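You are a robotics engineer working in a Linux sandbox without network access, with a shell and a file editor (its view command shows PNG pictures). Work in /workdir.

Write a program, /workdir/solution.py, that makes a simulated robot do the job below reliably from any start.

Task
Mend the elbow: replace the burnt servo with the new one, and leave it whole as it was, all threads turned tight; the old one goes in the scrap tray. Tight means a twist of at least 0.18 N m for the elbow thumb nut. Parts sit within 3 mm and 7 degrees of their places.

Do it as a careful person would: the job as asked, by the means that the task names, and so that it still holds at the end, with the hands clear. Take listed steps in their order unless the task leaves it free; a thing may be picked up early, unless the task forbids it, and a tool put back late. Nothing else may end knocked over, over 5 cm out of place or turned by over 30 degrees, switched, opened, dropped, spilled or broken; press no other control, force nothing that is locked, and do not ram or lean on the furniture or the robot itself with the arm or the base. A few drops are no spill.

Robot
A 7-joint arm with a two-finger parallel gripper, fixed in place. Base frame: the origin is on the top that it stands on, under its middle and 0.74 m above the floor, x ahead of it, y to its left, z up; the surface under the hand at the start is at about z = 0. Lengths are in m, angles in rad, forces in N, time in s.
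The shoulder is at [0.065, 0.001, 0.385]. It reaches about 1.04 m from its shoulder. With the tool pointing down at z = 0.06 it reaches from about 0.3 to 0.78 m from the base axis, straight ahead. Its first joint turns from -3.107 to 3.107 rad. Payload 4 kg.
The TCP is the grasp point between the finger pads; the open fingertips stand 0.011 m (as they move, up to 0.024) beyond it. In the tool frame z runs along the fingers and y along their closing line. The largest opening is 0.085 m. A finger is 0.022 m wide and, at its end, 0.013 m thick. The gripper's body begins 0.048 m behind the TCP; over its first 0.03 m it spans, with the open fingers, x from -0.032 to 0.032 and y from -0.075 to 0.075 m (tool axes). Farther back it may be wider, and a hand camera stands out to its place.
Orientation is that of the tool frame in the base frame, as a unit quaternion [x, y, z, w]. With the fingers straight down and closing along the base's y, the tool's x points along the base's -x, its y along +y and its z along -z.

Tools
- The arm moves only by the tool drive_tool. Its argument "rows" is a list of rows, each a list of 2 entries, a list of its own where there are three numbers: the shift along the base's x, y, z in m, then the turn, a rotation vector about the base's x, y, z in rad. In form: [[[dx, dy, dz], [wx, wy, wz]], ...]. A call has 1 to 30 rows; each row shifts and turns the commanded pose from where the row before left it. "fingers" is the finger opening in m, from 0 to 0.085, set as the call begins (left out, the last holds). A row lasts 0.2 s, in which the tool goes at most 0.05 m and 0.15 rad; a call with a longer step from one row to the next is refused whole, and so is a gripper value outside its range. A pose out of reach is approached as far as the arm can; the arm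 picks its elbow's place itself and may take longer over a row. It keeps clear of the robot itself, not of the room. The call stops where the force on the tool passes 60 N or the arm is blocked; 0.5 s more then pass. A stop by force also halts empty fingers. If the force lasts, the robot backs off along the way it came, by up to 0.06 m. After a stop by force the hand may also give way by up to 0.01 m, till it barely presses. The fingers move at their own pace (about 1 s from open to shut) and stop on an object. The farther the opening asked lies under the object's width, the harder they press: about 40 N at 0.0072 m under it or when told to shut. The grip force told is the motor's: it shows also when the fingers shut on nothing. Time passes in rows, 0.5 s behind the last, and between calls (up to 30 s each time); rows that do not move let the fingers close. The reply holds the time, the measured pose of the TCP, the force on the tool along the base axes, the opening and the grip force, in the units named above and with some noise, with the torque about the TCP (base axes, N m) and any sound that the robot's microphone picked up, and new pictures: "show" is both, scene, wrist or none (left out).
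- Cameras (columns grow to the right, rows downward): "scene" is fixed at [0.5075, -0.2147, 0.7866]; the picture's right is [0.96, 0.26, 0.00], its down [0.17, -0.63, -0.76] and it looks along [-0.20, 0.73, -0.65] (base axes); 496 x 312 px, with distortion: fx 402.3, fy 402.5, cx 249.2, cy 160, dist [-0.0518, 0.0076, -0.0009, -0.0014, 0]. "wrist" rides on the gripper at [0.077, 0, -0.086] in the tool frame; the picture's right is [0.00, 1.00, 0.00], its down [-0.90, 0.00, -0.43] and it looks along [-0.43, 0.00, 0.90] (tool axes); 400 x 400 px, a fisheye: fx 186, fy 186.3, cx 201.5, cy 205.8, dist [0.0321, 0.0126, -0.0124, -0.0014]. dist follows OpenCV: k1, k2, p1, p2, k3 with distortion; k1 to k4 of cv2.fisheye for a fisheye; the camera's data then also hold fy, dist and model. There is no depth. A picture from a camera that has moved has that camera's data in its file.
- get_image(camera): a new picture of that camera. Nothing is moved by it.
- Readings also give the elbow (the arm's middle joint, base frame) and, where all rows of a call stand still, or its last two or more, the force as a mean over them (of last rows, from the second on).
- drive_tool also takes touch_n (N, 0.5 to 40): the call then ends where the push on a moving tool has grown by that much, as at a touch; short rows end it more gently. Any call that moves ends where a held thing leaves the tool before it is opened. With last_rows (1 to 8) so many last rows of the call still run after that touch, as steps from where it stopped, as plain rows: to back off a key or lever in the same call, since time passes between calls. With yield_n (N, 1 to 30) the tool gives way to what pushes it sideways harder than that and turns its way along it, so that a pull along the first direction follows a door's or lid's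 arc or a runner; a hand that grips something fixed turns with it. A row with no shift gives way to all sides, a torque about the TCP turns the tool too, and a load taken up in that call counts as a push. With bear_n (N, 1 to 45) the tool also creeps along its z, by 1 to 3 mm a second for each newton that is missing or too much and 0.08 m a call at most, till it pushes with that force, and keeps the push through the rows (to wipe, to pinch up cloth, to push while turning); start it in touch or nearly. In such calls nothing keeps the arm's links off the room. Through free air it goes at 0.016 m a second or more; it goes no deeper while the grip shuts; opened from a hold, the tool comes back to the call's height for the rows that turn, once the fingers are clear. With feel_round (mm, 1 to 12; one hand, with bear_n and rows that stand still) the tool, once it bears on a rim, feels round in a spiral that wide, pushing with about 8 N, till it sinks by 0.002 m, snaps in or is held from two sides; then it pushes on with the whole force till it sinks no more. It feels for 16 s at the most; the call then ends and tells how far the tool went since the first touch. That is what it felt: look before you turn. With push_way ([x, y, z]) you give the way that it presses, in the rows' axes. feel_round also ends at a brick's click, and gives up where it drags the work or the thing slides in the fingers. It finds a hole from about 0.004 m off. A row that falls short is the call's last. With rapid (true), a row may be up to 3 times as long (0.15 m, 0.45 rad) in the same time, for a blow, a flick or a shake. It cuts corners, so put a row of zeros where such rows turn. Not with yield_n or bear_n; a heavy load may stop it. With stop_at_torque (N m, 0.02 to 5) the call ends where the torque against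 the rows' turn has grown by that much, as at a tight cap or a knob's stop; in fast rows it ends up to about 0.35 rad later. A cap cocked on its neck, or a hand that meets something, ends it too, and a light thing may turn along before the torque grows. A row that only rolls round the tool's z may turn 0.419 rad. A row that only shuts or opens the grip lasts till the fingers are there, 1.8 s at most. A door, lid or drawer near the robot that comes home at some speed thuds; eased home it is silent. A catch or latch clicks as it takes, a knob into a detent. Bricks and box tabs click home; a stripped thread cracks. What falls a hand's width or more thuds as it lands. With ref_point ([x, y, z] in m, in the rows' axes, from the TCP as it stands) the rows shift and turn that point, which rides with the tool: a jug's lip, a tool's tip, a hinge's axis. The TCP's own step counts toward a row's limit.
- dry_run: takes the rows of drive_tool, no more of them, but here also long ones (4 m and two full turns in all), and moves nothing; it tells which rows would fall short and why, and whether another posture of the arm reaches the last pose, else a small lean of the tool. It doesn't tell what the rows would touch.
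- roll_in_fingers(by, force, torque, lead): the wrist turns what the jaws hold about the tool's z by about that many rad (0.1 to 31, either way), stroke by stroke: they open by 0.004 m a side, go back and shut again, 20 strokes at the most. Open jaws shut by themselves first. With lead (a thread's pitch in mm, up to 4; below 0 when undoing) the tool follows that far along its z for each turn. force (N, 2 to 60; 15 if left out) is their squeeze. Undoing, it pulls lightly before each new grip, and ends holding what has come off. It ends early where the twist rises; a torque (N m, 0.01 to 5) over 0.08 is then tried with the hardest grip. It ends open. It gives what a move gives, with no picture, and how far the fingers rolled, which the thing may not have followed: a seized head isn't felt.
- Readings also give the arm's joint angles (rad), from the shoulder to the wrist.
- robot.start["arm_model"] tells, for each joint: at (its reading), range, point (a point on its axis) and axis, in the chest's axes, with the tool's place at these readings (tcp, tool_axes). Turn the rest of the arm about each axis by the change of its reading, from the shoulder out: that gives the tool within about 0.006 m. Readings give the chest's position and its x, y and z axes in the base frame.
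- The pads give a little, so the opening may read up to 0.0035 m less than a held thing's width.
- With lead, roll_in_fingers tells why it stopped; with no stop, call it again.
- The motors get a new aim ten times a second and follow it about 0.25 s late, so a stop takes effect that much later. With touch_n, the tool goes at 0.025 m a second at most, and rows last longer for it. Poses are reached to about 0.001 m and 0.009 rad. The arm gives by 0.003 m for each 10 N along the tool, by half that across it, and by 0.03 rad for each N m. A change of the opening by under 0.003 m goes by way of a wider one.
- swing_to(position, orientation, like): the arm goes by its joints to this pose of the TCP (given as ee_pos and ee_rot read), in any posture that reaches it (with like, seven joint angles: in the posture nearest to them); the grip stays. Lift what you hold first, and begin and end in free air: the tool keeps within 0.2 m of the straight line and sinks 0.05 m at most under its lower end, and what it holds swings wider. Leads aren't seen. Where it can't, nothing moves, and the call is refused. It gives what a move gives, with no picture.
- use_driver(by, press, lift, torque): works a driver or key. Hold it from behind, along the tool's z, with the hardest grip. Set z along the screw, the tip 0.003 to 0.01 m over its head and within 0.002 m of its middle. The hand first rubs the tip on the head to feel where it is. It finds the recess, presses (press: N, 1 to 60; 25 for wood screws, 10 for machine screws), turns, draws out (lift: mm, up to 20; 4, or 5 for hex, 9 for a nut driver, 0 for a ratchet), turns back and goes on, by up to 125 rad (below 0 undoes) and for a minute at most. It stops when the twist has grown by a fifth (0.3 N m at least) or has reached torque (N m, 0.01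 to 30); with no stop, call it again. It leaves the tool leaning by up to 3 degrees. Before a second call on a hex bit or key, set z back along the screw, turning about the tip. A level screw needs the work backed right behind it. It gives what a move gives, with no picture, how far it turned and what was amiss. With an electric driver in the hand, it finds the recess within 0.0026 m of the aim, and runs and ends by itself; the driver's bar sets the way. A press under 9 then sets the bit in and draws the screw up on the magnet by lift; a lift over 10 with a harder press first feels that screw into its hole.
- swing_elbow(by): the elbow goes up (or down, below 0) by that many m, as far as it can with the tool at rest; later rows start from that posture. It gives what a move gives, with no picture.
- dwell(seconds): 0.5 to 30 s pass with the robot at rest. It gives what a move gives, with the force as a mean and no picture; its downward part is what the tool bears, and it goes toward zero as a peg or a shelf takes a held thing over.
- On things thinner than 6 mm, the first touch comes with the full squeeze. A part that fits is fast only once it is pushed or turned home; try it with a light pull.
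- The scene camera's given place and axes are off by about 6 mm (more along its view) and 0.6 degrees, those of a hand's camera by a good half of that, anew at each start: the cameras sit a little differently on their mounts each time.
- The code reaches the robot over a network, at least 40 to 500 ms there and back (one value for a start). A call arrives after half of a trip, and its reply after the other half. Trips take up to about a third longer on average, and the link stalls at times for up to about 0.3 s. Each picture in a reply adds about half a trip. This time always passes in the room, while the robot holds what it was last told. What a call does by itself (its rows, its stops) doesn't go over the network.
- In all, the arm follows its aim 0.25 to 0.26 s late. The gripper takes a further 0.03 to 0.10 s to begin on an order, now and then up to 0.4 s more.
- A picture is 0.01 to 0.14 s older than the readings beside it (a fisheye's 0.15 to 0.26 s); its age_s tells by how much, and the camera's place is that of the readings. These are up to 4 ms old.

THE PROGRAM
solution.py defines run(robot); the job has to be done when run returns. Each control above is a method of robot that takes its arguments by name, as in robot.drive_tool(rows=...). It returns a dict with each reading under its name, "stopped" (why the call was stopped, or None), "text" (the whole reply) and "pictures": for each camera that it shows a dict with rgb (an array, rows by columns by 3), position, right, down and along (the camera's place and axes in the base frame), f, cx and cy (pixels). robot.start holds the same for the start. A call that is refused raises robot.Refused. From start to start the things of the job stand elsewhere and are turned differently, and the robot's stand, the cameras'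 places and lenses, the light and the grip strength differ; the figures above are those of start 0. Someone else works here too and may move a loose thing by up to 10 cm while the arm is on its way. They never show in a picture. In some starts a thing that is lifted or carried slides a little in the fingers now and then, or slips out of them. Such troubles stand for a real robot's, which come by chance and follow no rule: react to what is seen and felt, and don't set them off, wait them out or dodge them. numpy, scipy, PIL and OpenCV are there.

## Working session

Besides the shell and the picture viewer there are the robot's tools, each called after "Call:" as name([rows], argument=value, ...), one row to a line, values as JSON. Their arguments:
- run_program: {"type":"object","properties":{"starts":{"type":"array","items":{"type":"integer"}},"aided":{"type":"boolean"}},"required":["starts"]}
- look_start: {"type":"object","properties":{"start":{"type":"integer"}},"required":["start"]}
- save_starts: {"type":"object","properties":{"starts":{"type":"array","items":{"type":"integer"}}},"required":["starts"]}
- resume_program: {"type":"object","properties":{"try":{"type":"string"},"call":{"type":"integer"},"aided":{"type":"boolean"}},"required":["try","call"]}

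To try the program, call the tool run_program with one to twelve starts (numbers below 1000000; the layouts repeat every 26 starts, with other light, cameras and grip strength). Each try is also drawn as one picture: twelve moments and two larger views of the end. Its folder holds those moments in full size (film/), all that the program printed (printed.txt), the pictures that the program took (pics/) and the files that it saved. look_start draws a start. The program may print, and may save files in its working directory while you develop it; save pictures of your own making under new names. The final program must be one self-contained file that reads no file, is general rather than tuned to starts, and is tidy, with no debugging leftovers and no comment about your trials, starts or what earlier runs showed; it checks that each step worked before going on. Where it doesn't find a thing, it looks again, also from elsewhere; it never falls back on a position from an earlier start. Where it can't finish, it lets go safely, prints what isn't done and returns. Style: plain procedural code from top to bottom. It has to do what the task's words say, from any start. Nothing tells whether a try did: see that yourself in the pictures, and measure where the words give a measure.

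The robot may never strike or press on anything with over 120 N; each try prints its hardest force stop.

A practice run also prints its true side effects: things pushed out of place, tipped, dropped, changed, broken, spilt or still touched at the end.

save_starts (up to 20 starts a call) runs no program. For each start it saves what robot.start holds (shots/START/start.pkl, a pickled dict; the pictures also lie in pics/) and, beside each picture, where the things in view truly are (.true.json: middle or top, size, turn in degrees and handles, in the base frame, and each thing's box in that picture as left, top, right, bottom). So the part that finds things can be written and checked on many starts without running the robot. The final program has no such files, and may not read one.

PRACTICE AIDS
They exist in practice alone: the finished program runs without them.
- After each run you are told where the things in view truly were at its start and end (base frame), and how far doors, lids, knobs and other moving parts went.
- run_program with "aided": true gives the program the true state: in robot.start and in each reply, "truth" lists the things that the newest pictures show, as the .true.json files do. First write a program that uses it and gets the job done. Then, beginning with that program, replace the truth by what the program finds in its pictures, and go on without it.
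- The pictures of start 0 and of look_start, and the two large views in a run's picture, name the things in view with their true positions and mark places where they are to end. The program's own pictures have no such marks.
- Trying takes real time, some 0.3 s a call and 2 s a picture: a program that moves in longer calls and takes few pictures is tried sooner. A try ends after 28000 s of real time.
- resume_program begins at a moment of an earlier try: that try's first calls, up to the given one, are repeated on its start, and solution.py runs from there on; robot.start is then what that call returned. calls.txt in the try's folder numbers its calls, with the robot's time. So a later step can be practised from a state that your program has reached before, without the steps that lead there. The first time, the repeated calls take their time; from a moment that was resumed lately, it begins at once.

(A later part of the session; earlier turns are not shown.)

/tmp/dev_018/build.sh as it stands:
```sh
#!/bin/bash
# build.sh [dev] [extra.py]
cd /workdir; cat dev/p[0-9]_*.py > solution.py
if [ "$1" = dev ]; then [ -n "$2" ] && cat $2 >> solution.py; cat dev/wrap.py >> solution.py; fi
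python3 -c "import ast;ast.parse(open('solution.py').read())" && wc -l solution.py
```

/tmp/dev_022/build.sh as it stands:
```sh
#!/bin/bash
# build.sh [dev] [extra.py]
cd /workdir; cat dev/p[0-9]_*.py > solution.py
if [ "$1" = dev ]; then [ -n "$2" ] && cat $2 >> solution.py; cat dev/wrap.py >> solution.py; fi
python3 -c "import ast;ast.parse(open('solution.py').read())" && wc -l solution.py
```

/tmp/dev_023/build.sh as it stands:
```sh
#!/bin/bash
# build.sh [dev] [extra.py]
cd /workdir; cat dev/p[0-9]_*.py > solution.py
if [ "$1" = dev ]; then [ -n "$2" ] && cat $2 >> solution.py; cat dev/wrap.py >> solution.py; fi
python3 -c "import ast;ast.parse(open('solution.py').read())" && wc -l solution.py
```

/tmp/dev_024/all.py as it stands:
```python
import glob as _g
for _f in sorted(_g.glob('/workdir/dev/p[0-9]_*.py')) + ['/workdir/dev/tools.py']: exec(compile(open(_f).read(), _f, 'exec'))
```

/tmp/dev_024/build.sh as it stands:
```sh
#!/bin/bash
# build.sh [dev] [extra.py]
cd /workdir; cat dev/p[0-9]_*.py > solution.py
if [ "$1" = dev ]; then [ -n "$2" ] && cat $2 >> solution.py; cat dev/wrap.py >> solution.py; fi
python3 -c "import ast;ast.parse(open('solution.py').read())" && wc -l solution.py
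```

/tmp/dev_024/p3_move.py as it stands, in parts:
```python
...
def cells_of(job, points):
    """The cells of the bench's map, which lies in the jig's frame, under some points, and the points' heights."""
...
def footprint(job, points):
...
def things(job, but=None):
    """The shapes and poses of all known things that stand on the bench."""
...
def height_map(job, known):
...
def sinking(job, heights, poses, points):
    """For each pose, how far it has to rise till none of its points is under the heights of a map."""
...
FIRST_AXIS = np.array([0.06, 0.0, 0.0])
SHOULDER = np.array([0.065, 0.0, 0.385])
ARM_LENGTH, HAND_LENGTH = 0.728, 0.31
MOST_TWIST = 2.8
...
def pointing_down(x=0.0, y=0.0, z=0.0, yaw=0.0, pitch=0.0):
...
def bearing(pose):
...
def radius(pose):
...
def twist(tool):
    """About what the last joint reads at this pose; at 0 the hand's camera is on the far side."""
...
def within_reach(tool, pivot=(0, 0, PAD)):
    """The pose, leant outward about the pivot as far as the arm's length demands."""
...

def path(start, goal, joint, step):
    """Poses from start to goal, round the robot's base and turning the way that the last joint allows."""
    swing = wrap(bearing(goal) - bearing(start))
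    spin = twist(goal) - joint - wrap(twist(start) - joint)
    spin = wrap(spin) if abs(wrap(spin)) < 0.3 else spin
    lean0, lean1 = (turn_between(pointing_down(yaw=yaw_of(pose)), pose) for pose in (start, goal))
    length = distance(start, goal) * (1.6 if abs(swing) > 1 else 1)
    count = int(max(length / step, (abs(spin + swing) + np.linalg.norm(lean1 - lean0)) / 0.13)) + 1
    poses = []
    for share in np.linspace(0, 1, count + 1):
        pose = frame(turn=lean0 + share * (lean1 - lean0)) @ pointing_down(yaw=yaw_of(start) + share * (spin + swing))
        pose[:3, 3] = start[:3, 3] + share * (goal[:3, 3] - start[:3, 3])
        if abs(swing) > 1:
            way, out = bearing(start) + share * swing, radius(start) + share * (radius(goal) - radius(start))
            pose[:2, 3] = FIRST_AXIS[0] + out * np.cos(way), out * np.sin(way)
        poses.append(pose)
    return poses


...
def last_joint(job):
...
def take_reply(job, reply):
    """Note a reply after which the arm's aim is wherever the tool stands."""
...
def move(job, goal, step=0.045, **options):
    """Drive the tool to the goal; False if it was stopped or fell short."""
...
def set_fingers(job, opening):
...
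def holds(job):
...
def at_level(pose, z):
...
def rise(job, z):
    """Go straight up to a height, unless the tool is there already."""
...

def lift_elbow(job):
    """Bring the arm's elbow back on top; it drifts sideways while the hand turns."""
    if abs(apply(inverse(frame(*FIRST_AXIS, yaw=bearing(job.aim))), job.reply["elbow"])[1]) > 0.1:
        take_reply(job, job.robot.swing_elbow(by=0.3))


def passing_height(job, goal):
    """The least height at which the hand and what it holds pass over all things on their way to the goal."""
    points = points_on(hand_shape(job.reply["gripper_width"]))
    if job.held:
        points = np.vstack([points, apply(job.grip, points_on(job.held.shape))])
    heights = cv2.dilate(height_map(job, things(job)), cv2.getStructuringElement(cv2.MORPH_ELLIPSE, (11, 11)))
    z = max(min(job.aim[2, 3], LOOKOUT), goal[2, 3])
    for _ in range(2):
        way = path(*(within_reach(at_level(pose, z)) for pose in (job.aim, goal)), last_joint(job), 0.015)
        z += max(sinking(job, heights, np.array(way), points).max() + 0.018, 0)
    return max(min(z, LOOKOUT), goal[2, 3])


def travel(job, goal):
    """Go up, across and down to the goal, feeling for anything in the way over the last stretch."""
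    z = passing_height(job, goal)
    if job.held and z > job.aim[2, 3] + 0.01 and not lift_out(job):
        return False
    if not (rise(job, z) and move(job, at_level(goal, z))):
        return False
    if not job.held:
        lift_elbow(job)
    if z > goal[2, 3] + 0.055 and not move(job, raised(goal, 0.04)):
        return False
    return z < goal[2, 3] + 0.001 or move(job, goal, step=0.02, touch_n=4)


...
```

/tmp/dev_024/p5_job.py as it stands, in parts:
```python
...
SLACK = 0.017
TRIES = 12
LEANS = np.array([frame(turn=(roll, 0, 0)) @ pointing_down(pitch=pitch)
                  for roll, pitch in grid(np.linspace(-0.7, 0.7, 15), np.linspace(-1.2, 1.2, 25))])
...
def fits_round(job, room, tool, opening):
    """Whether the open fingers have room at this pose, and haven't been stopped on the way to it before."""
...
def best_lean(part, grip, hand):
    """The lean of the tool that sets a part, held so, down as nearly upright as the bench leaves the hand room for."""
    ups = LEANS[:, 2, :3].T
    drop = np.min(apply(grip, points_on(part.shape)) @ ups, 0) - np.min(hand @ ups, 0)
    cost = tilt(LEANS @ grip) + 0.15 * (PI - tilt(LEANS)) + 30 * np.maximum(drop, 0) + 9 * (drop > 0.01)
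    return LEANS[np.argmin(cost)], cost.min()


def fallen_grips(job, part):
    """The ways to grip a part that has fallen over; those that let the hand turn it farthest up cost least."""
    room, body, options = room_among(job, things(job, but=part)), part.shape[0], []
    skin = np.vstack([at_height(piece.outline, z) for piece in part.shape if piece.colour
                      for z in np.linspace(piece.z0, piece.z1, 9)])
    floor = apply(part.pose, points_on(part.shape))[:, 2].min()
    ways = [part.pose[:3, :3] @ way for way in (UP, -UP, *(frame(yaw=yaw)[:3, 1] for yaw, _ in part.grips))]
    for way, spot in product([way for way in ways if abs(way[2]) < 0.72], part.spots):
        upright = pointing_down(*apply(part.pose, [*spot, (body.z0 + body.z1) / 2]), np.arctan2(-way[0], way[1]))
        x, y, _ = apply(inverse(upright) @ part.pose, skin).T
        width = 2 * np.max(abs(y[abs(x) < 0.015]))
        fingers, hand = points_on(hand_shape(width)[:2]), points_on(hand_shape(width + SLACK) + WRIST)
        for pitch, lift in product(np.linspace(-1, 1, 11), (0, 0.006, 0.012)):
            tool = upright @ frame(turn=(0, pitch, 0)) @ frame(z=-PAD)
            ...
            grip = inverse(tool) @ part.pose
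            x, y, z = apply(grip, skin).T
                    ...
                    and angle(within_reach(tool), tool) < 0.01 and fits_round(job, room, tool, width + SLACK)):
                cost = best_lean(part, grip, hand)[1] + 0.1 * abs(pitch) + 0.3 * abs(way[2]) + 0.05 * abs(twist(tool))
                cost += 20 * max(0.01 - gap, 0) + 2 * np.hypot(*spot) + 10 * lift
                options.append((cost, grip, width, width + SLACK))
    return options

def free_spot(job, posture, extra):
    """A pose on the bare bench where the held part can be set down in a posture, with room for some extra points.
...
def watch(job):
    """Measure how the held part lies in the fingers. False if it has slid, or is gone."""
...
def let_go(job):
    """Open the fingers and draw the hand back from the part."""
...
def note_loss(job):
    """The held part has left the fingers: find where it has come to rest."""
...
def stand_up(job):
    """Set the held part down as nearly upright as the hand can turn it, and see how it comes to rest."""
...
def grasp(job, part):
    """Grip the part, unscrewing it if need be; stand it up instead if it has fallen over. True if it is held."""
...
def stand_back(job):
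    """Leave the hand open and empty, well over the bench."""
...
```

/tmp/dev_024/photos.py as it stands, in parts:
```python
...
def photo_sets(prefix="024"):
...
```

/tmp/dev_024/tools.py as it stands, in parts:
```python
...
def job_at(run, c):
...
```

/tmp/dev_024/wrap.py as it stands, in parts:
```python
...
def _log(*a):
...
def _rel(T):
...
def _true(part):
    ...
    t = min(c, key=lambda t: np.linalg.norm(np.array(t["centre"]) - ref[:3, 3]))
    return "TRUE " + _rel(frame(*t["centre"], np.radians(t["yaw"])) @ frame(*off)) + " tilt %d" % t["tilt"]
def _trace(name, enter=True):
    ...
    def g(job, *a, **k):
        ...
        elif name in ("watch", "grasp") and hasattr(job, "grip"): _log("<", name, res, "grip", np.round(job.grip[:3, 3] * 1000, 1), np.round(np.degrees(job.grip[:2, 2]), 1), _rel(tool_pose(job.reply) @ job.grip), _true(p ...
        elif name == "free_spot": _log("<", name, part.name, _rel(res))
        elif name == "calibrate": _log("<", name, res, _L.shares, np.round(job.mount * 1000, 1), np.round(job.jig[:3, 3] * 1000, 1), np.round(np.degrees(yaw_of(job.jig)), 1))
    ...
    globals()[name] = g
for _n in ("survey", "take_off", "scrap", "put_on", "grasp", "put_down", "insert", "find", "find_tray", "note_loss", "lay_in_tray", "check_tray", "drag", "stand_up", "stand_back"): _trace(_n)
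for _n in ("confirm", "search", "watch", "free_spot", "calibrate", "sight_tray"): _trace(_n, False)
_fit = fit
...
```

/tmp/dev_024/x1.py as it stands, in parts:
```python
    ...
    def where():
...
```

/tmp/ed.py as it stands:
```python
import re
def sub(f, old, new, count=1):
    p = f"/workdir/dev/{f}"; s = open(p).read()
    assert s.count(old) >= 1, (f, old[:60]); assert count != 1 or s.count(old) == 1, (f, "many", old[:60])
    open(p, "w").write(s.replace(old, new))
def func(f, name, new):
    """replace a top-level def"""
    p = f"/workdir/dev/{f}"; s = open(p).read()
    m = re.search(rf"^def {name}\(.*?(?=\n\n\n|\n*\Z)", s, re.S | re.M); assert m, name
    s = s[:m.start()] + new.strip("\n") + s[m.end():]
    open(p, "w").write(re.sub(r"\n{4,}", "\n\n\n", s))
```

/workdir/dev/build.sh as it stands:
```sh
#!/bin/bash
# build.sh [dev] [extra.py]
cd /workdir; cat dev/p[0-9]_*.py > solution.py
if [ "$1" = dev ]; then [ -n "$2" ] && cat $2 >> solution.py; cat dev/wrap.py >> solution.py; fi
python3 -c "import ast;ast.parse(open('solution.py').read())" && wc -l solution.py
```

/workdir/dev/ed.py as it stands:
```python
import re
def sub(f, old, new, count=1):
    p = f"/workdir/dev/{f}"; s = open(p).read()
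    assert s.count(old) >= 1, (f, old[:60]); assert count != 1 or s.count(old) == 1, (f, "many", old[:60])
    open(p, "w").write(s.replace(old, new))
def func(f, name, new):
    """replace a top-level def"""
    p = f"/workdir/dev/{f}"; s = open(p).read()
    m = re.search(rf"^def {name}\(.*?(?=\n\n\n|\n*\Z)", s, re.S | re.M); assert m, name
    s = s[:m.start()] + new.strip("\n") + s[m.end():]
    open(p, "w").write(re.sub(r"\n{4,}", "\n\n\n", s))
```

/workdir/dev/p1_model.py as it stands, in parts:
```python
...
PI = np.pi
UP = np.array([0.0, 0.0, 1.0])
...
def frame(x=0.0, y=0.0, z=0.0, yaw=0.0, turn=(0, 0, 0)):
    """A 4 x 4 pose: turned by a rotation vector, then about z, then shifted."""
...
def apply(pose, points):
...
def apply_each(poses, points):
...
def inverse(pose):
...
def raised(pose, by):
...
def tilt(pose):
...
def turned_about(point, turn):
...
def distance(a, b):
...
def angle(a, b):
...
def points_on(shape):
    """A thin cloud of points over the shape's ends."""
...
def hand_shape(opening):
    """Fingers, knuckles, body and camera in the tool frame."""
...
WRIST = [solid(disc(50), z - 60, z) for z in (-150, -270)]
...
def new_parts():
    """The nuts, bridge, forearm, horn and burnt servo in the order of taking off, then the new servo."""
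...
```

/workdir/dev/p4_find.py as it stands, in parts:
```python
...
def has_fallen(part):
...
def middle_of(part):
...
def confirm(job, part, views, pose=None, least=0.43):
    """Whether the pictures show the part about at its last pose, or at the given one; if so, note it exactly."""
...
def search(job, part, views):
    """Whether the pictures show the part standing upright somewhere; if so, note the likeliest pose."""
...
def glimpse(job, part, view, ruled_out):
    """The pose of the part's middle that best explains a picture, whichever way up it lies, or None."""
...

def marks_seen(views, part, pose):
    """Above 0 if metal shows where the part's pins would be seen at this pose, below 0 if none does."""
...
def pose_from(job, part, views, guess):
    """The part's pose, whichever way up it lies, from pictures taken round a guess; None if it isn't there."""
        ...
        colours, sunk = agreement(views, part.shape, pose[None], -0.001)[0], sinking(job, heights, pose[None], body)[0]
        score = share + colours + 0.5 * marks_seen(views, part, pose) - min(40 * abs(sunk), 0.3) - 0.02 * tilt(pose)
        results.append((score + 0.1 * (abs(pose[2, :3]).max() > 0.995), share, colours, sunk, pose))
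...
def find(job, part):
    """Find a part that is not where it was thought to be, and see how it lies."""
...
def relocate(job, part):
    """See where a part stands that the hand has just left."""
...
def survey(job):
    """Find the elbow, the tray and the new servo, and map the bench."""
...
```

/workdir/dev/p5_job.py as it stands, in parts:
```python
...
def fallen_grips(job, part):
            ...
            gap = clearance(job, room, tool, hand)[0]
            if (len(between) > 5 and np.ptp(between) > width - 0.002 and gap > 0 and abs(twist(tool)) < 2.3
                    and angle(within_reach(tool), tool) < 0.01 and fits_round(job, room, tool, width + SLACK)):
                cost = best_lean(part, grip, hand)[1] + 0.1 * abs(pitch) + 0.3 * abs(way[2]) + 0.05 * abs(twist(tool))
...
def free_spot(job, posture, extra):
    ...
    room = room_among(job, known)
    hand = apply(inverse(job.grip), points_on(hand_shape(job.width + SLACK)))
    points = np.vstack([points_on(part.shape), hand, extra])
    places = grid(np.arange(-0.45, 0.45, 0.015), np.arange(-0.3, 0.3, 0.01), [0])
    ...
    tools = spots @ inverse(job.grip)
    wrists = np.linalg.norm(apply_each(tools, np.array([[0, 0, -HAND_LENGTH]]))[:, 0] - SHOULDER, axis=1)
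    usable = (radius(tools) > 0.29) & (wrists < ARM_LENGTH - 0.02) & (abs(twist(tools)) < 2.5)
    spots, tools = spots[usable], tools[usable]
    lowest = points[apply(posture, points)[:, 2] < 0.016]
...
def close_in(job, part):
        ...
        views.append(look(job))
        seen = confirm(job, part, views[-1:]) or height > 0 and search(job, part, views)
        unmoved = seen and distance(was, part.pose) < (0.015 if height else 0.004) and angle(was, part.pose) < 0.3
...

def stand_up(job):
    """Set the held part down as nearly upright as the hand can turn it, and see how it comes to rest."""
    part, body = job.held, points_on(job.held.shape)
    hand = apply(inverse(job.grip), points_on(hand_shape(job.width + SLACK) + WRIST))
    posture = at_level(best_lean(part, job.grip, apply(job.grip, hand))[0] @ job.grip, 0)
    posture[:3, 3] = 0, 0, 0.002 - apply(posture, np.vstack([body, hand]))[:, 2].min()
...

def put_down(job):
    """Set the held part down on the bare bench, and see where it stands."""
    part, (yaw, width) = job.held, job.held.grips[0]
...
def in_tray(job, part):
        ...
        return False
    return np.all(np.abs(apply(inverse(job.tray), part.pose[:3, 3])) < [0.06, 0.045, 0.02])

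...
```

```bash
cd /workdir && cat > /tmp/e1.py <<'EOF'
exec(open('/workdir/dev/ed.py').read())
sub("p4_find.py", "0.5 * marks_seen(views, part, pose)", "marks_seen(views, part, pose)")
sub("p3_move.py", "ARM_LENGTH, HAND_LENGTH = 0.728, 0.31", "UPPER_ARM, LOWER_ARM, HAND_LENGTH = 0.421, 0.314, 0.31\nARM_LENGTH = 0.728")
sub("p3_move.py", '''def path(start''', '''def leans(tools):
    return tools[..., 2, 2] > -0.87


def at_ease(job, tools):
    """Which poses the arm takes with its elbow on top, its wrist bent and over known ground, and no joint at an end."""
    wrists = tools @ frame(z=-HAND_LENGTH)
    length = np.linalg.norm(wrists[:, :3, 3] - SHOULDER, axis=1, keepdims=True)
    line = (wrists[:, :3, 3] - SHOULDER) / length
    side = np.cross(UP, line) / np.linalg.norm(line[:, :2], axis=1, keepdims=True)
    dip = np.arccos(np.clip((LOWER_ARM ** 2 + length ** 2 - UPPER_ARM ** 2) / (2 * LOWER_ARM * length), -1, 1))
    lower_arm = np.cos(dip) * line + np.sin(dip) * np.cross(side, line)
    x, y, z = np.einsum("ni,nij->jn", lower_arm, tools[:, :3, :3])
    bent = np.sum(np.cross(lower_arm, tools[:, :3, 2]) * side, 1) > 0.1
    known = (job.margin[cells_of(job, wrists[:, :3, 3])[:2]] > 0.06) | (radius(wrists) < radius(tools) + 0.03)
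    easy = bent & known & (z > -0.3) & (abs(np.arctan2(y, x)) < 2.6) & (length[:, 0] > 0.3)
    return (length[:, 0] < ARM_LENGTH - 0.02) & (easy | ~leans(tools) & (abs(twist(tools)) < 2.5))


def path(start''')
func("p3_move.py", "lift_elbow", '''
def lift_elbow(job):
    """Bring the arm's elbow back on top; it drifts sideways while the hand turns."""
    plane = frame(*FIRST_AXIS, yaw=bearing(job.aim @ frame(z=-HAND_LENGTH)))
    if abs(apply(inverse(plane), job.reply["elbow"])[1]) > 0.1:
        take_reply(job, job.robot.swing_elbow(by=0.3))


def cross(job, goal):
    """Go across to the goal; with a leaning hand, in short legs that keep the elbow on top."""
    leaning = leans(job.aim) or leans(goal)
    for pose in [*path(job.aim, goal, last_joint(job), 0.045)[3:-1:3], goal] if leaning else [goal]:
        if not move(job, pose):
            return False
        if leaning or not job.held:
            lift_elbow(job)
    return True
''')
sub("p3_move.py", '''points = points_on(hand_shape(job.reply["gripper_width"]))
    if job.held''', '''points = points_on(hand_shape(job.reply["gripper_width"]) + WRIST)
    if job.held''')
sub("p3_move.py", '''    if not (rise(job, z) and move(job, at_level(goal, z))):
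        return False
    if not job.held:
        lift_elbow(job)
''', '''    if not (rise(job, z) and cross(job, at_level(goal, z))):
        return False
''')
sub("p5_job.py", '''            if (len(between) > 5 and np.ptp(between) > width - 0.002 and gap > 0 and abs(twist(tool)) < 2.3
                    and angle(within_reach(tool), tool) < 0.01 and fits_round(job, room, tool, width + SLACK)):''',
'''            if (len(between) > 5 and np.ptp(between) > width - 0.002 and gap > 0 and at_ease(job, tool[None])[0]
                    and fits_round(job, room, tool, width + SLACK)):''')
sub("p5_job.py", '''    wrists = np.linalg.norm(apply_each(tools, np.array([[0, 0, -HAND_LENGTH]]))[:, 0] - SHOULDER, axis=1)
    usable = (radius(tools) > 0.29) & (wrists < ARM_LENGTH - 0.02) & (abs(twist(tools)) < 2.5)
''', '''    usable = (radius(tools) > 0.29) & at_ease(job, tools)
''')
sub("p5_job.py", "hand = apply(inverse(job.grip), points_on(hand_shape(job.width + SLACK)))\n    points =", "hand = apply(inverse(job.grip), points_on(hand_shape(job.width + SLACK) + WRIST))\n    points =")
func("p5_job.py", "stand_up", "")
sub("p5_job.py", "        stand_up(job)\n", "        put_down(job)\n")
sub("p5_job.py", "seen = confirm(job, part, views[-1:]) or height > 0 and search(job, part, views)", "seen = confirm(job, part, views[-1:]) or height > 0 and not has_fallen(part) and search(job, part, views)")
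func("p5_job.py", "put_down", '''
def landing(job):
    """The posture in which the held part can be set on the bench, and the turn by which it then drops upright."""
    if not leans(job.grip):
        return np.eye(4), np.eye(4)
    body, hand = points_on(job.held.shape), points_on(hand_shape(job.width + SLACK) + WRIST)
    posture = best_lean(job.held, job.grip, hand)[0] @ job.grip
    posture[:3, 3] = 0
    posture[2, 3] = -apply(posture, np.vstack([body, apply(inverse(job.grip), hand)]))[:, 2].min()
    foot, axis = min(apply(posture, body), key=lambda point: point[2]), np.cross(posture[:3, 2], UP)
    drop = turned_about(foot, axis / max(np.linalg.norm(axis), 1e-6) * tilt(posture))
    return posture, inverse(posture) @ drop @ posture


def put_down(job):
    """Set the held part on the bare bench, as nearly upright as the hand can turn it, and see how it stands."""
    part, (yaw, width), upright = job.held, job.held.grips[0], not leans(job.grip)
    posture, drop = landing(job)
    tool = inverse(job.grip) if part.screwed and upright else pointing_down(z=part.rise, yaw=yaw)
    needs = apply(drop, np.vstack([points_on(part.shape), apply(tool, points_on(hand_shape(width + SLACK)[:-1]))]))
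    for _ in range(TRIES):
        if not holds(job):
            return note_loss(job)
        spot = free_spot(job, posture, needs)
        if travel(job, raised(spot @ inverse(job.grip), 0.025)):
            if upright:
                watch(job)
            tool = spot @ inverse(job.grip)
            if holds(job):
                move(job, raised(tool, -0.012), step=0.002, touch_n=2.5)
            if holds(job) and job.aim[2, 3] < tool[2, 3] + 0.012:
                let_go(job)
                part.pose = spot @ drop
                return relocate(job, part) if upright else find(job, part)
        if holds(job):
            job.unknown[footprint(job, apply(spot, points_on(part.shape)))] = 0.1
    raise RuntimeError(f"the {part.name} can't be set down")
''')
sub("p5_job.py", "apply(inverse(job.tray), part.pose[:3, 3])) < [0.06, 0.045, 0.02])", "apply(inverse(job.tray), middle_of(part))) < [0.06, 0.045, 0.035])")
sub("wrap.py", '"drag", "stand_up", "stand_back"', '"drag", "look_round", "stand_back"')
sub("wrap.py", '''        elif name == "free_spot"''', '''        elif name == "pose_from": _log("<", name, part.name, _rel(res), "tilt %.0f" % np.degrees(tilt(res)) if res is not None else "", _true(part), [np.round([*r[:3], r[3] * 1000, np.degrees(tilt(r[4]))], 2).tolist() for r in sorted(job.debug, key=lambda r: -r[0])[:1]], "guess", np.round(a[2][:3], 4).tolist())
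        elif name == "glimpse": _log("<", name, part.name, _rel(res))
        elif name == "free_spot"''')
sub("wrap.py", '"calibrate", "sight_tray"): _trace(_n, False)', '"calibrate", "sight_tray", "pose_from", "glimpse"): _trace(_n, False)')
sub("wrap.py", '''return "TRUE " + _rel(frame(*t["centre"], np.radians(t["yaw"])) @ frame(*off)) + " tilt %d" % t["tilt"]''', '''return "TRUE " + _rel(frame(*t["centre"], np.radians(t["yaw"])) @ frame(*off) if t["tilt"] < 4 else frame(*t["centre"])) + " tilt %d" % t["tilt"]''')
EOF
python3 /tmp/e1.py
cat > dev/extra.py <<'EOF'
# practice only: let go of each part once in mid air, to exercise finding and standing up
def run(robot):
    job = SimpleNamespace(robot=robot, parts=new_parts(), mount=np.zeros(6), jig=None, tray=None, held=None, blocked=[])
    take_reply(job, robot.start)
    survey(job)
    *nuts, bridge, forearm, horn, burnt_servo, new_servo = job.parts
    rng = np.random.default_rng(int(abs(job.jig[0, 3]) * 1e7))
    def drop(part, where):
        _log("DROP", part.name)
        if not any(grasp(job, part) for _ in range(4)): return
        tool = frame(*where[:3, 3]) @ frame(*-(job.aim @ job.grip)[:3, 3]) @ job.aim
        tool = turned_about(tool[:3, 3], np.r_[rng.normal(0, 0.25, 2), rng.normal(0, 0.2)]) @ tool
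        pts = np.vstack([points_on(hand_shape(0.085)), apply(job.grip, points_on(part.shape))])
        tool = raised(tool, max(sinking(job, cv2.dilate(height_map(job, things(job)), np.ones((7, 7))), tool[None], pts)[0] + 0.015, 0))
        travel(job, tool); set_fingers(job, job.width + 0.012); note_loss(job)
    def go(part, where, then):
        try:
            drop(part, where); then(job, part); _log("RECOVERED", part.name)
        except RuntimeError as e:
            _log("FAILED", e); stand_back(job); return False
        return True
    def near(x=0.05, y=0.09): return job.jig @ frame(rng.uniform(-x, x), rng.uniform(-y, y), rng.uniform(0.06, 0.11))
    for part in (*nuts, bridge, forearm, horn):
        if not go(part, near() if part is not forearm else job.jig @ frame(0.04) @ inverse(job.jig) @ near(), take_off) and part.pose is not None and cells_of(job, part.pose[:3, 3])[2] > 0.02: return
    go(burnt_servo, near(0.02, 0.02), scrap)
    go(new_servo, near(0.03, 0.03), put_on)
    stand_back(job)
EOF
dev/build.sh dev dev/extra.py
cat > /tmp/c2.py <<'EOF'
exec(open('dev/all.py').read()); exec(open('dev/photos.py').read())
S = photo_sets()
class R:
    def dry_run(s, rows): return {"text": ""}
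for k in (0, 1, 2, 4, 5, 10, 11, 13, 14, 15, 16, 17, 19):
    run, name, cs, t = S[k]
    job, r, v0 = job_at(run, cs[0]); part = next(p for p in job.parts if p.name == name); job.robot = R()
    views = [job_at(run, c)[2] for c in cs[1:]]
    part.pose = pose_from(job, part, views, glimpse(job, part, v0, [])); t0 = time.time()
    o = sorted(fallen_grips(job, part), key=lambda o: o[0])
    print(k, name, "tilt %.0f r %.2f" % (np.degrees(tilt(part.pose)), radius(part.pose)), len(o), "%.1fs" % (time.time() - t0), end=" ")
    if not o: print(); continue
    _, job.grip, job.width, _ = o[0]; tool = part.pose @ inverse(job.grip); job.aim = tool; job.held = part; job.reply["joint angles"][6] = twist(tool)
    posture, drop = landing(job)
    print("pick lean %.0f w %.0f twist %.1f" % (180 - np.degrees(tilt(tool)), job.width * 1000, twist(tool)), "left %.0f" % np.degrees(tilt(posture)), end=" ")
    try:
        s = free_spot(job, posture, apply(drop, points_on(part.shape))); T = s @ inverse(job.grip)
        print("set lean %.0f twist %.1f r %.2f way %.2f" % (180 - np.degrees(tilt(T)), twist(T), radius(T), distance(T, tool)))
    except RuntimeError as e: print(e)
EOF
python3 /tmp/c2.py
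```

```text
1650 solution.py
0 front nut tilt 90 r 0.78 25 2.5s pick lean 34 w 27 twist 0.5 left 10 set lean 46 twist 2.1 r 0.71 way 0.07
1 back nut tilt 90 r 0.32 24 1.4s pick lean 23 w 27 twist -2.2 left 1 set lean 69 twist 0.9 r 0.29 way 0.02
2 bridge tilt 85 r 0.33 0 2.3s 
4 horn tilt 83 r 0.67 18 3.3s pick lean 23 w 28 twist 0.3 left 15 set lean 46 twist -1.9 r 0.68 way 0.11
5 front nut tilt 89 r 0.31 96 3.4s pick lean 23 w 27 twist -0.7 left 2 set lean 69 twist 1.4 r 0.65 way 0.36
10 burnt servo tilt 91 r 0.44 33 0.5s pick lean 23 w 45 twist -1.5 left 1 there is no room on the bench for the burnt servo
11 new servo tilt 90 r 0.35 48 0.3s pick lean 57 w 25 twist -1.9 left 2 set lean 34 twist -2.3 r 0.57 way 0.28
13 forearm tilt 171 r 0.32 83 0.6s pick lean 46 w 26 twist -0.2 left 57 set lean 69 twist -1.3 r 0.64 way 0.36
14 horn tilt 148 r 0.58 4 0.2s pick lean 23 w 30 twist -0.4 left 67 set lean 69 twist 1.3 r 0.62 way 0.11
15 burnt servo tilt 91 r 0.62 57 0.4s pick lean 46 w 45 twist 1.1 left 0 set lean 46 twist 2.0 r 0.64 way 0.03
16 new servo tilt 90 r 0.38 28 0.3s pick lean 23 w 45 twist -2.3 left 1 there is no room on the bench for the new servo
17 front nut tilt 91 r 0.83 14 0.3s pick lean 34 w 27 twist -0.1 left 11 set lean 46 twist -2.5 r 0.79 way 0.03
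19 forearm tilt 175 r 0.79 23 0.9s pick lean 34 w 26 twist 0.2 left 82 set lean 69 twist -2.1 r 0.77 way 0.04
```

```bash
cd /workdir && cat > /tmp/e1.py <<'EOF'
exec(open('/workdir/dev/ed.py').read())
sub("p5_job.py", "0.15 * (PI - tilt(LEANS))", "0.45 * (PI - tilt(LEANS)) ** 2")
sub("p5_job.py", '''np.ptp(between) > width - 0.002 and gap > 0''', '''np.ptp(between) > width - 0.005 and gap > 0''')
sub("p5_job.py", '''+ 0.1 * abs(pitch) + 0.3 * abs(way[2]) + 0.05 * abs(twist(tool))''', '''+ 0.45 * pitch ** 2 + 0.3 * abs(way[2]) + 0.05 * abs(twist(tool))''')
sub("p5_job.py", '''                cost += 20 * max(0.01 - gap, 0) + 2 * np.hypot(*spot) + 10 * lift
                options.append((cost, grip, width, width + SLACK))''', '''                cost += 20 * max(0.01 - gap, 0) + 2 * np.hypot(*spot) + 10 * lift + 40 * (width - np.ptp(between))
                options.append((cost, grip, np.ptp(between), width + SLACK))''')
EOF
python3 /tmp/e1.py; sed -i 's/for k in (0, 1, 2, 4, 5, 10, 11, 13, 14, 15, 16, 17, 19)/for k in [int(a) for a in sys.argv[1:]] or (0, 1, 2, 4, 5, 10, 11, 13, 14, 15, 16, 17, 19)/' /tmp/c2.py; python3 /tmp/c2.py
```

```text
0 front nut tilt 90 r 0.78 37 0.9s pick lean 34 w 27 twist 0.5 left 15 set lean 40 twist 2.1 r 0.72 way 0.05
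1 back nut tilt 90 r 0.32 27 0.5s pick lean 23 w 27 twist -2.2 left 16 set lean 52 twist 1.4 r 0.69 way 0.44
2 bridge tilt 85 r 0.33 151 0.9s pick lean 0 w 10 twist 1.2 left 44 set lean 40 twist -2.2 r 0.36 way 0.11
4 horn tilt 83 r 0.67 37 0.4s pick lean 23 w 28 twist 0.3 left 26 set lean 34 twist -1.3 r 0.62 way 0.04
5 front nut tilt 89 r 0.31 126 1.2s pick lean 23 w 27 twist -0.7 left 21 set lean 46 twist -1.7 r 0.54 way 0.24
10 burnt servo tilt 91 r 0.44 33 1.2s pick lean 23 w 45 twist -1.5 left 5 set lean 63 twist -1.6 r 0.55 way 0.11
11 new servo tilt 90 r 0.35 48 0.4s pick lean 46 w 25 twist -1.9 left 4 set lean 40 twist -1.4 r 0.53 way 0.23
13 forearm tilt 171 r 0.32 83 0.8s pick lean 46 w 32 twist -0.2 left 62 set lean 63 twist 1.5 r 0.57 way 0.24
14 horn tilt 148 r 0.58 5 0.5s pick lean 23 w 30 twist -0.4 left 80 set lean 52 twist 1.4 r 0.62 way 0.12
15 burnt servo tilt 91 r 0.62 57 0.6s pick lean 46 w 45 twist 1.1 left 0 set lean 46 twist 2.0 r 0.64 way 0.03
16 new servo tilt 90 r 0.38 28 0.6s pick lean 23 w 45 twist 0.8 left 22 set lean 46 twist 0.2 r 0.34 way 0.20
17 front nut tilt 91 r 0.83 21 0.9s pick lean 34 w 27 twist -0.1 left 17 set lean 40 twist 2.2 r 0.78 way 0.07
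19 forearm tilt 175 r 0.79 23 0.9s pick lean 34 w 26 twist 0.2 left 87 set lean 63 twist -2.1 r 0.78 way 0.04
```

```bash
cd /workdir && dev/build.sh dev dev/extra.py && rm -rf runs/004* runs/005* runs/006* runs/008* runs/010* runs/014* runs/015* runs/016* runs/017* runs/019* runs/020*; du -sh runs
```

```text
1650 solution.py
1.6G	runs
```

Call:
run_program(starts=[156,158,159,161,162,164], aided=true)

```text
start 156: the program ran to its end; ended at 1730 s after 655 calls; force stops 0; side effects: el servo on the floor; el nut1 on the floor; picture: runs/025_start156/film.png
truly, at the start (base frame, m): new servo middle [0.124, 0.261, 0.022], turned -131.0 degrees; servo horn middle [0.294, 0.371, 0.069], turned 45.0 degrees; forearm link middle [0.34, 0.416, 0.083], turned 45.0 degrees; bearing bridge middle [0.294, 0.371, 0.089], turned 45.0 degrees; elbow thumb nut middle [0.33, 0.335, 0.102], turned 45.0 degrees; elbow thumb nut middle [0.259, 0.406, 0.102], turned 45.0 degrees; burnt servo middle [0.286, 0.363, 0.044], turned 45.0 degrees; scrap top [0.461, 0.684, 0.004], turned 80.0 degrees; elbow leaflet middle [0.045, 0.446, 0.133], turned 58.0 degrees; scrap tray middle [0.461, 0.684, 0.018], turned 80.0 degrees
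truly, at the end (base frame, m): new servo middle [0.955, -0.085, -0.728], turned -45.0 degrees; servo horn middle [0.145, 0.417, 0.009], turned -161.0 degrees; forearm link middle [0.233, 0.482, 0.012], turned 36.0 degrees; bearing bridge middle [0.296, 0.623, 0.005], turned 95.0 degrees; elbow thumb nut middle [0.29, 0.164, 0.008], turned 85.0 degrees; elbow thumb nut middle [-0.098, -1.089, -0.732], turned -77.0 degrees; burnt servo middle [0.456, 0.68, 0.026], turned 81.0 degrees; scrap top [0.462, 0.684, 0.004], turned 80.0 degrees; scrap tray middle [0.462, 0.684, 0.018], turned 80.0 degrees; output flange middle [0.655, 0.632, 0.029], turned 58.0 degrees
calls 655 cpu 150

start 158: the program ran to its end; ended at 647 s after 107 calls; force stops 0; side effects: none; picture: runs/025_start158/film.png
truly, at the start (base frame, m): new servo middle [0.138, -0.249, 0.022], turned -154.0 degrees; forearm link middle [0.485, -0.246, 0.083], turned 0.0 degrees; bearing bridge middle [0.42, -0.246, 0.089], turned 0.0 degrees; elbow thumb nut middle [0.42, -0.296, 0.102], turned 0.0 degrees; elbow thumb nut middle [0.42, -0.196, 0.102], turned 0.0 degrees; burnt servo middle [0.409, -0.246, 0.044], turned 0.0 degrees; scrap top [0.697, -0.243, 0.004], turned 26.0 degrees
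truly, at the end (base frame, m): new servo middle [0.138, -0.249, 0.022], turned -154.0 degrees; forearm link middle [0.485, -0.245, 0.083], turned -1.0 degrees; bearing bridge middle [0.427, -0.27, 0.035], turned -31.0 degrees; elbow thumb nut middle [0.637, -0.364, 0.008], turned 142.0 degrees; elbow thumb nut middle [0.396, -0.15, 0.008], turned -3.0 degrees; burnt servo middle [0.409, -0.245, 0.044], turned 0.0 degrees; scrap top [0.697, -0.243, 0.004], turned 26.0 degrees; elbow leaflet middle [0.428, 0.036, 0.133], turned -9.0 degrees; scrap tray middle [0.697, -0.243, 0.018], turned 26.0 degrees
calls 107 cpu 40

start 159: the program ran to its end; ended at 367 s after 69 calls; force stops 0; side effects: none; picture: runs/025_start159/film.png
truly, at the start (base frame, m): new servo middle [0.521, 0.078, 0.022], turned -102.0 degrees; forearm link middle [0.517, 0.24, 0.083], turned 45.0 degrees; bearing bridge middle [0.471, 0.194, 0.089], turned 45.0 degrees; elbow thumb nut middle [0.506, 0.158, 0.102], turned 45.0 degrees; elbow thumb nut middle [0.436, 0.229, 0.102], turned 45.0 degrees; burnt servo middle [0.463, 0.186, 0.044], turned 45.0 degrees; scrap top [0.655, 0.389, 0.004], turned 64.0 degrees; elbow leaflet middle [0.278, 0.424, 0.133], turned 57.0 degrees
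truly, at the end (base frame, m): new servo middle [0.521, 0.078, 0.022], turned -102.0 degrees; forearm link middle [0.517, 0.24, 0.083], turned 45.0 degrees; bearing bridge middle [0.471, 0.194, 0.089], turned 45.0 degrees; elbow thumb nut middle [0.331, -0.005, 0.008], turned -27.0 degrees; elbow thumb nut middle [0.436, 0.229, 0.102], turned 45.0 degrees; burnt servo middle [0.463, 0.186, 0.044], turned 45.0 degrees; scrap top [0.655, 0.389, 0.004], turned 64.0 degrees; elbow leaflet middle [0.278, 0.424, 0.133], turned 57.0 degrees; scrap tray middle [0.655, 0.389, 0.018], turned 64.0 degrees
calls 69 cpu 34

start 161: the program ran to its end; ended at 710 s after 125 calls; force stops 0; side effects: none; picture: runs/025_start161/film.png
truly, at the start (base frame, m): new servo middle [0.035, -0.314, 0.022], turned -17.0 degrees; servo horn middle [0.158, -0.506, 0.069], turned -45.0 degrees; forearm link middle [0.204, -0.552, 0.083], turned -45.0 degrees; bearing bridge middle [0.158, -0.506, 0.089], turned -45.0 degrees; elbow thumb nut middle [0.123, -0.542, 0.102], turned -45.0 degrees; elbow thumb nut middle [0.194, -0.471, 0.102], turned -45.0 degrees; burnt servo middle [0.151, -0.499, 0.044], turned -45.0 degrees; scrap top [0.456, -0.726, 0.004], turned -32.0 degrees; elbow leaflet middle [0.329, -0.295, 0.133], turned -26.0 degrees
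truly, at the end (base frame, m): new servo middle [0.035, -0.314, 0.022], turned -17.0 degrees; servo horn middle [0.159, -0.506, 0.069], turned -45.0 degrees; forearm link middle [0.204, -0.553, 0.083], turned -46.0 degrees; bearing bridge middle [0.156, -0.549, 0.03], turned 36.0 degrees; elbow thumb nut middle [0.096, -0.586, 0.008], turned 118.0 degrees; elbow thumb nut middle [0.241, -0.415, 0.008], turned -55.0 degrees; burnt servo middle [0.151, -0.498, 0.044], turned -45.0 degrees; scrap top [0.456, -0.726, 0.004], turned -32.0 degrees; elbow leaflet middle [0.329, -0.295, 0.133], turned -26.0 degrees
calls 125 cpu 36

start 162: the program ran to its end; ended at 1383 s after 538 calls; force stops 0; side effects: none; picture: runs/025_start162/film.png
truly, at the start (base frame, m): new servo middle [0.501, -0.275, 0.022], turned 76.0 degrees; servo horn middle [0.47, -0.146, 0.069], turned 0.0 degrees; forearm link middle [0.535, -0.146, 0.083], turned 0.0 degrees; bearing bridge middle [0.47, -0.146, 0.089], turned 0.0 degrees; elbow thumb nut middle [0.47, -0.196, 0.102], turned 0.0 degrees; elbow thumb nut middle [0.47, -0.096, 0.102], turned 0.0 degrees; burnt servo middle [0.459, -0.146, 0.044], turned 0.0 degrees; scrap top [0.758, -0.041, 0.004], turned -31.0 degrees; elbow leaflet middle [0.452, 0.191, 0.133], turned 4.0 degrees
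truly, at the end (base frame, m): 
calls 538 cpu 128

start 164: the program ran to its end; ended at 849 s after 223 calls; force stops 0; side effects: el nut1 on the floor; picture: runs/025_start164/film.png
truly, at the start (base frame, m): new servo middle [0.014, -0.288, 0.022], turned 33.0 degrees; forearm link middle [0.346, -0.411, 0.083], turned -45.0 degrees; bearing bridge middle [0.3, -0.365, 0.089], turned -45.0 degrees; elbow thumb nut middle [0.264, -0.4, 0.102], turned -45.0 degrees; elbow thumb nut middle [0.335, -0.33, 0.102], turned -45.0 degrees; burnt servo middle [0.292, -0.357, 0.044], turned -45.0 degrees; scrap top [0.532, -0.577, 0.004], turned -31.0 degrees; elbow leaflet middle [0.422, -0.14, 0.133], turned -64.0 degrees
truly, at the end (base frame, m): new servo middle [0.014, -0.288, 0.022], turned 33.0 degrees; forearm link middle [0.346, -0.412, 0.083], turned -45.0 degrees; bearing bridge middle [0.369, -0.375, 0.03], turned 136.0 degrees; elbow thumb nut middle [0.291, -0.203, 0.008], turned -70.0 degrees; burnt servo middle [0.292, -0.357, 0.044], turned -45.0 degrees; scrap top [0.532, -0.577, 0.004], turned -31.0 degrees; elbow leaflet middle [0.422, -0.14, 0.133], turned -64.0 degrees; scrap tray middle [0.532, -0.577, 0.018], turned -31.0 degrees
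calls 223 cpu 57
```

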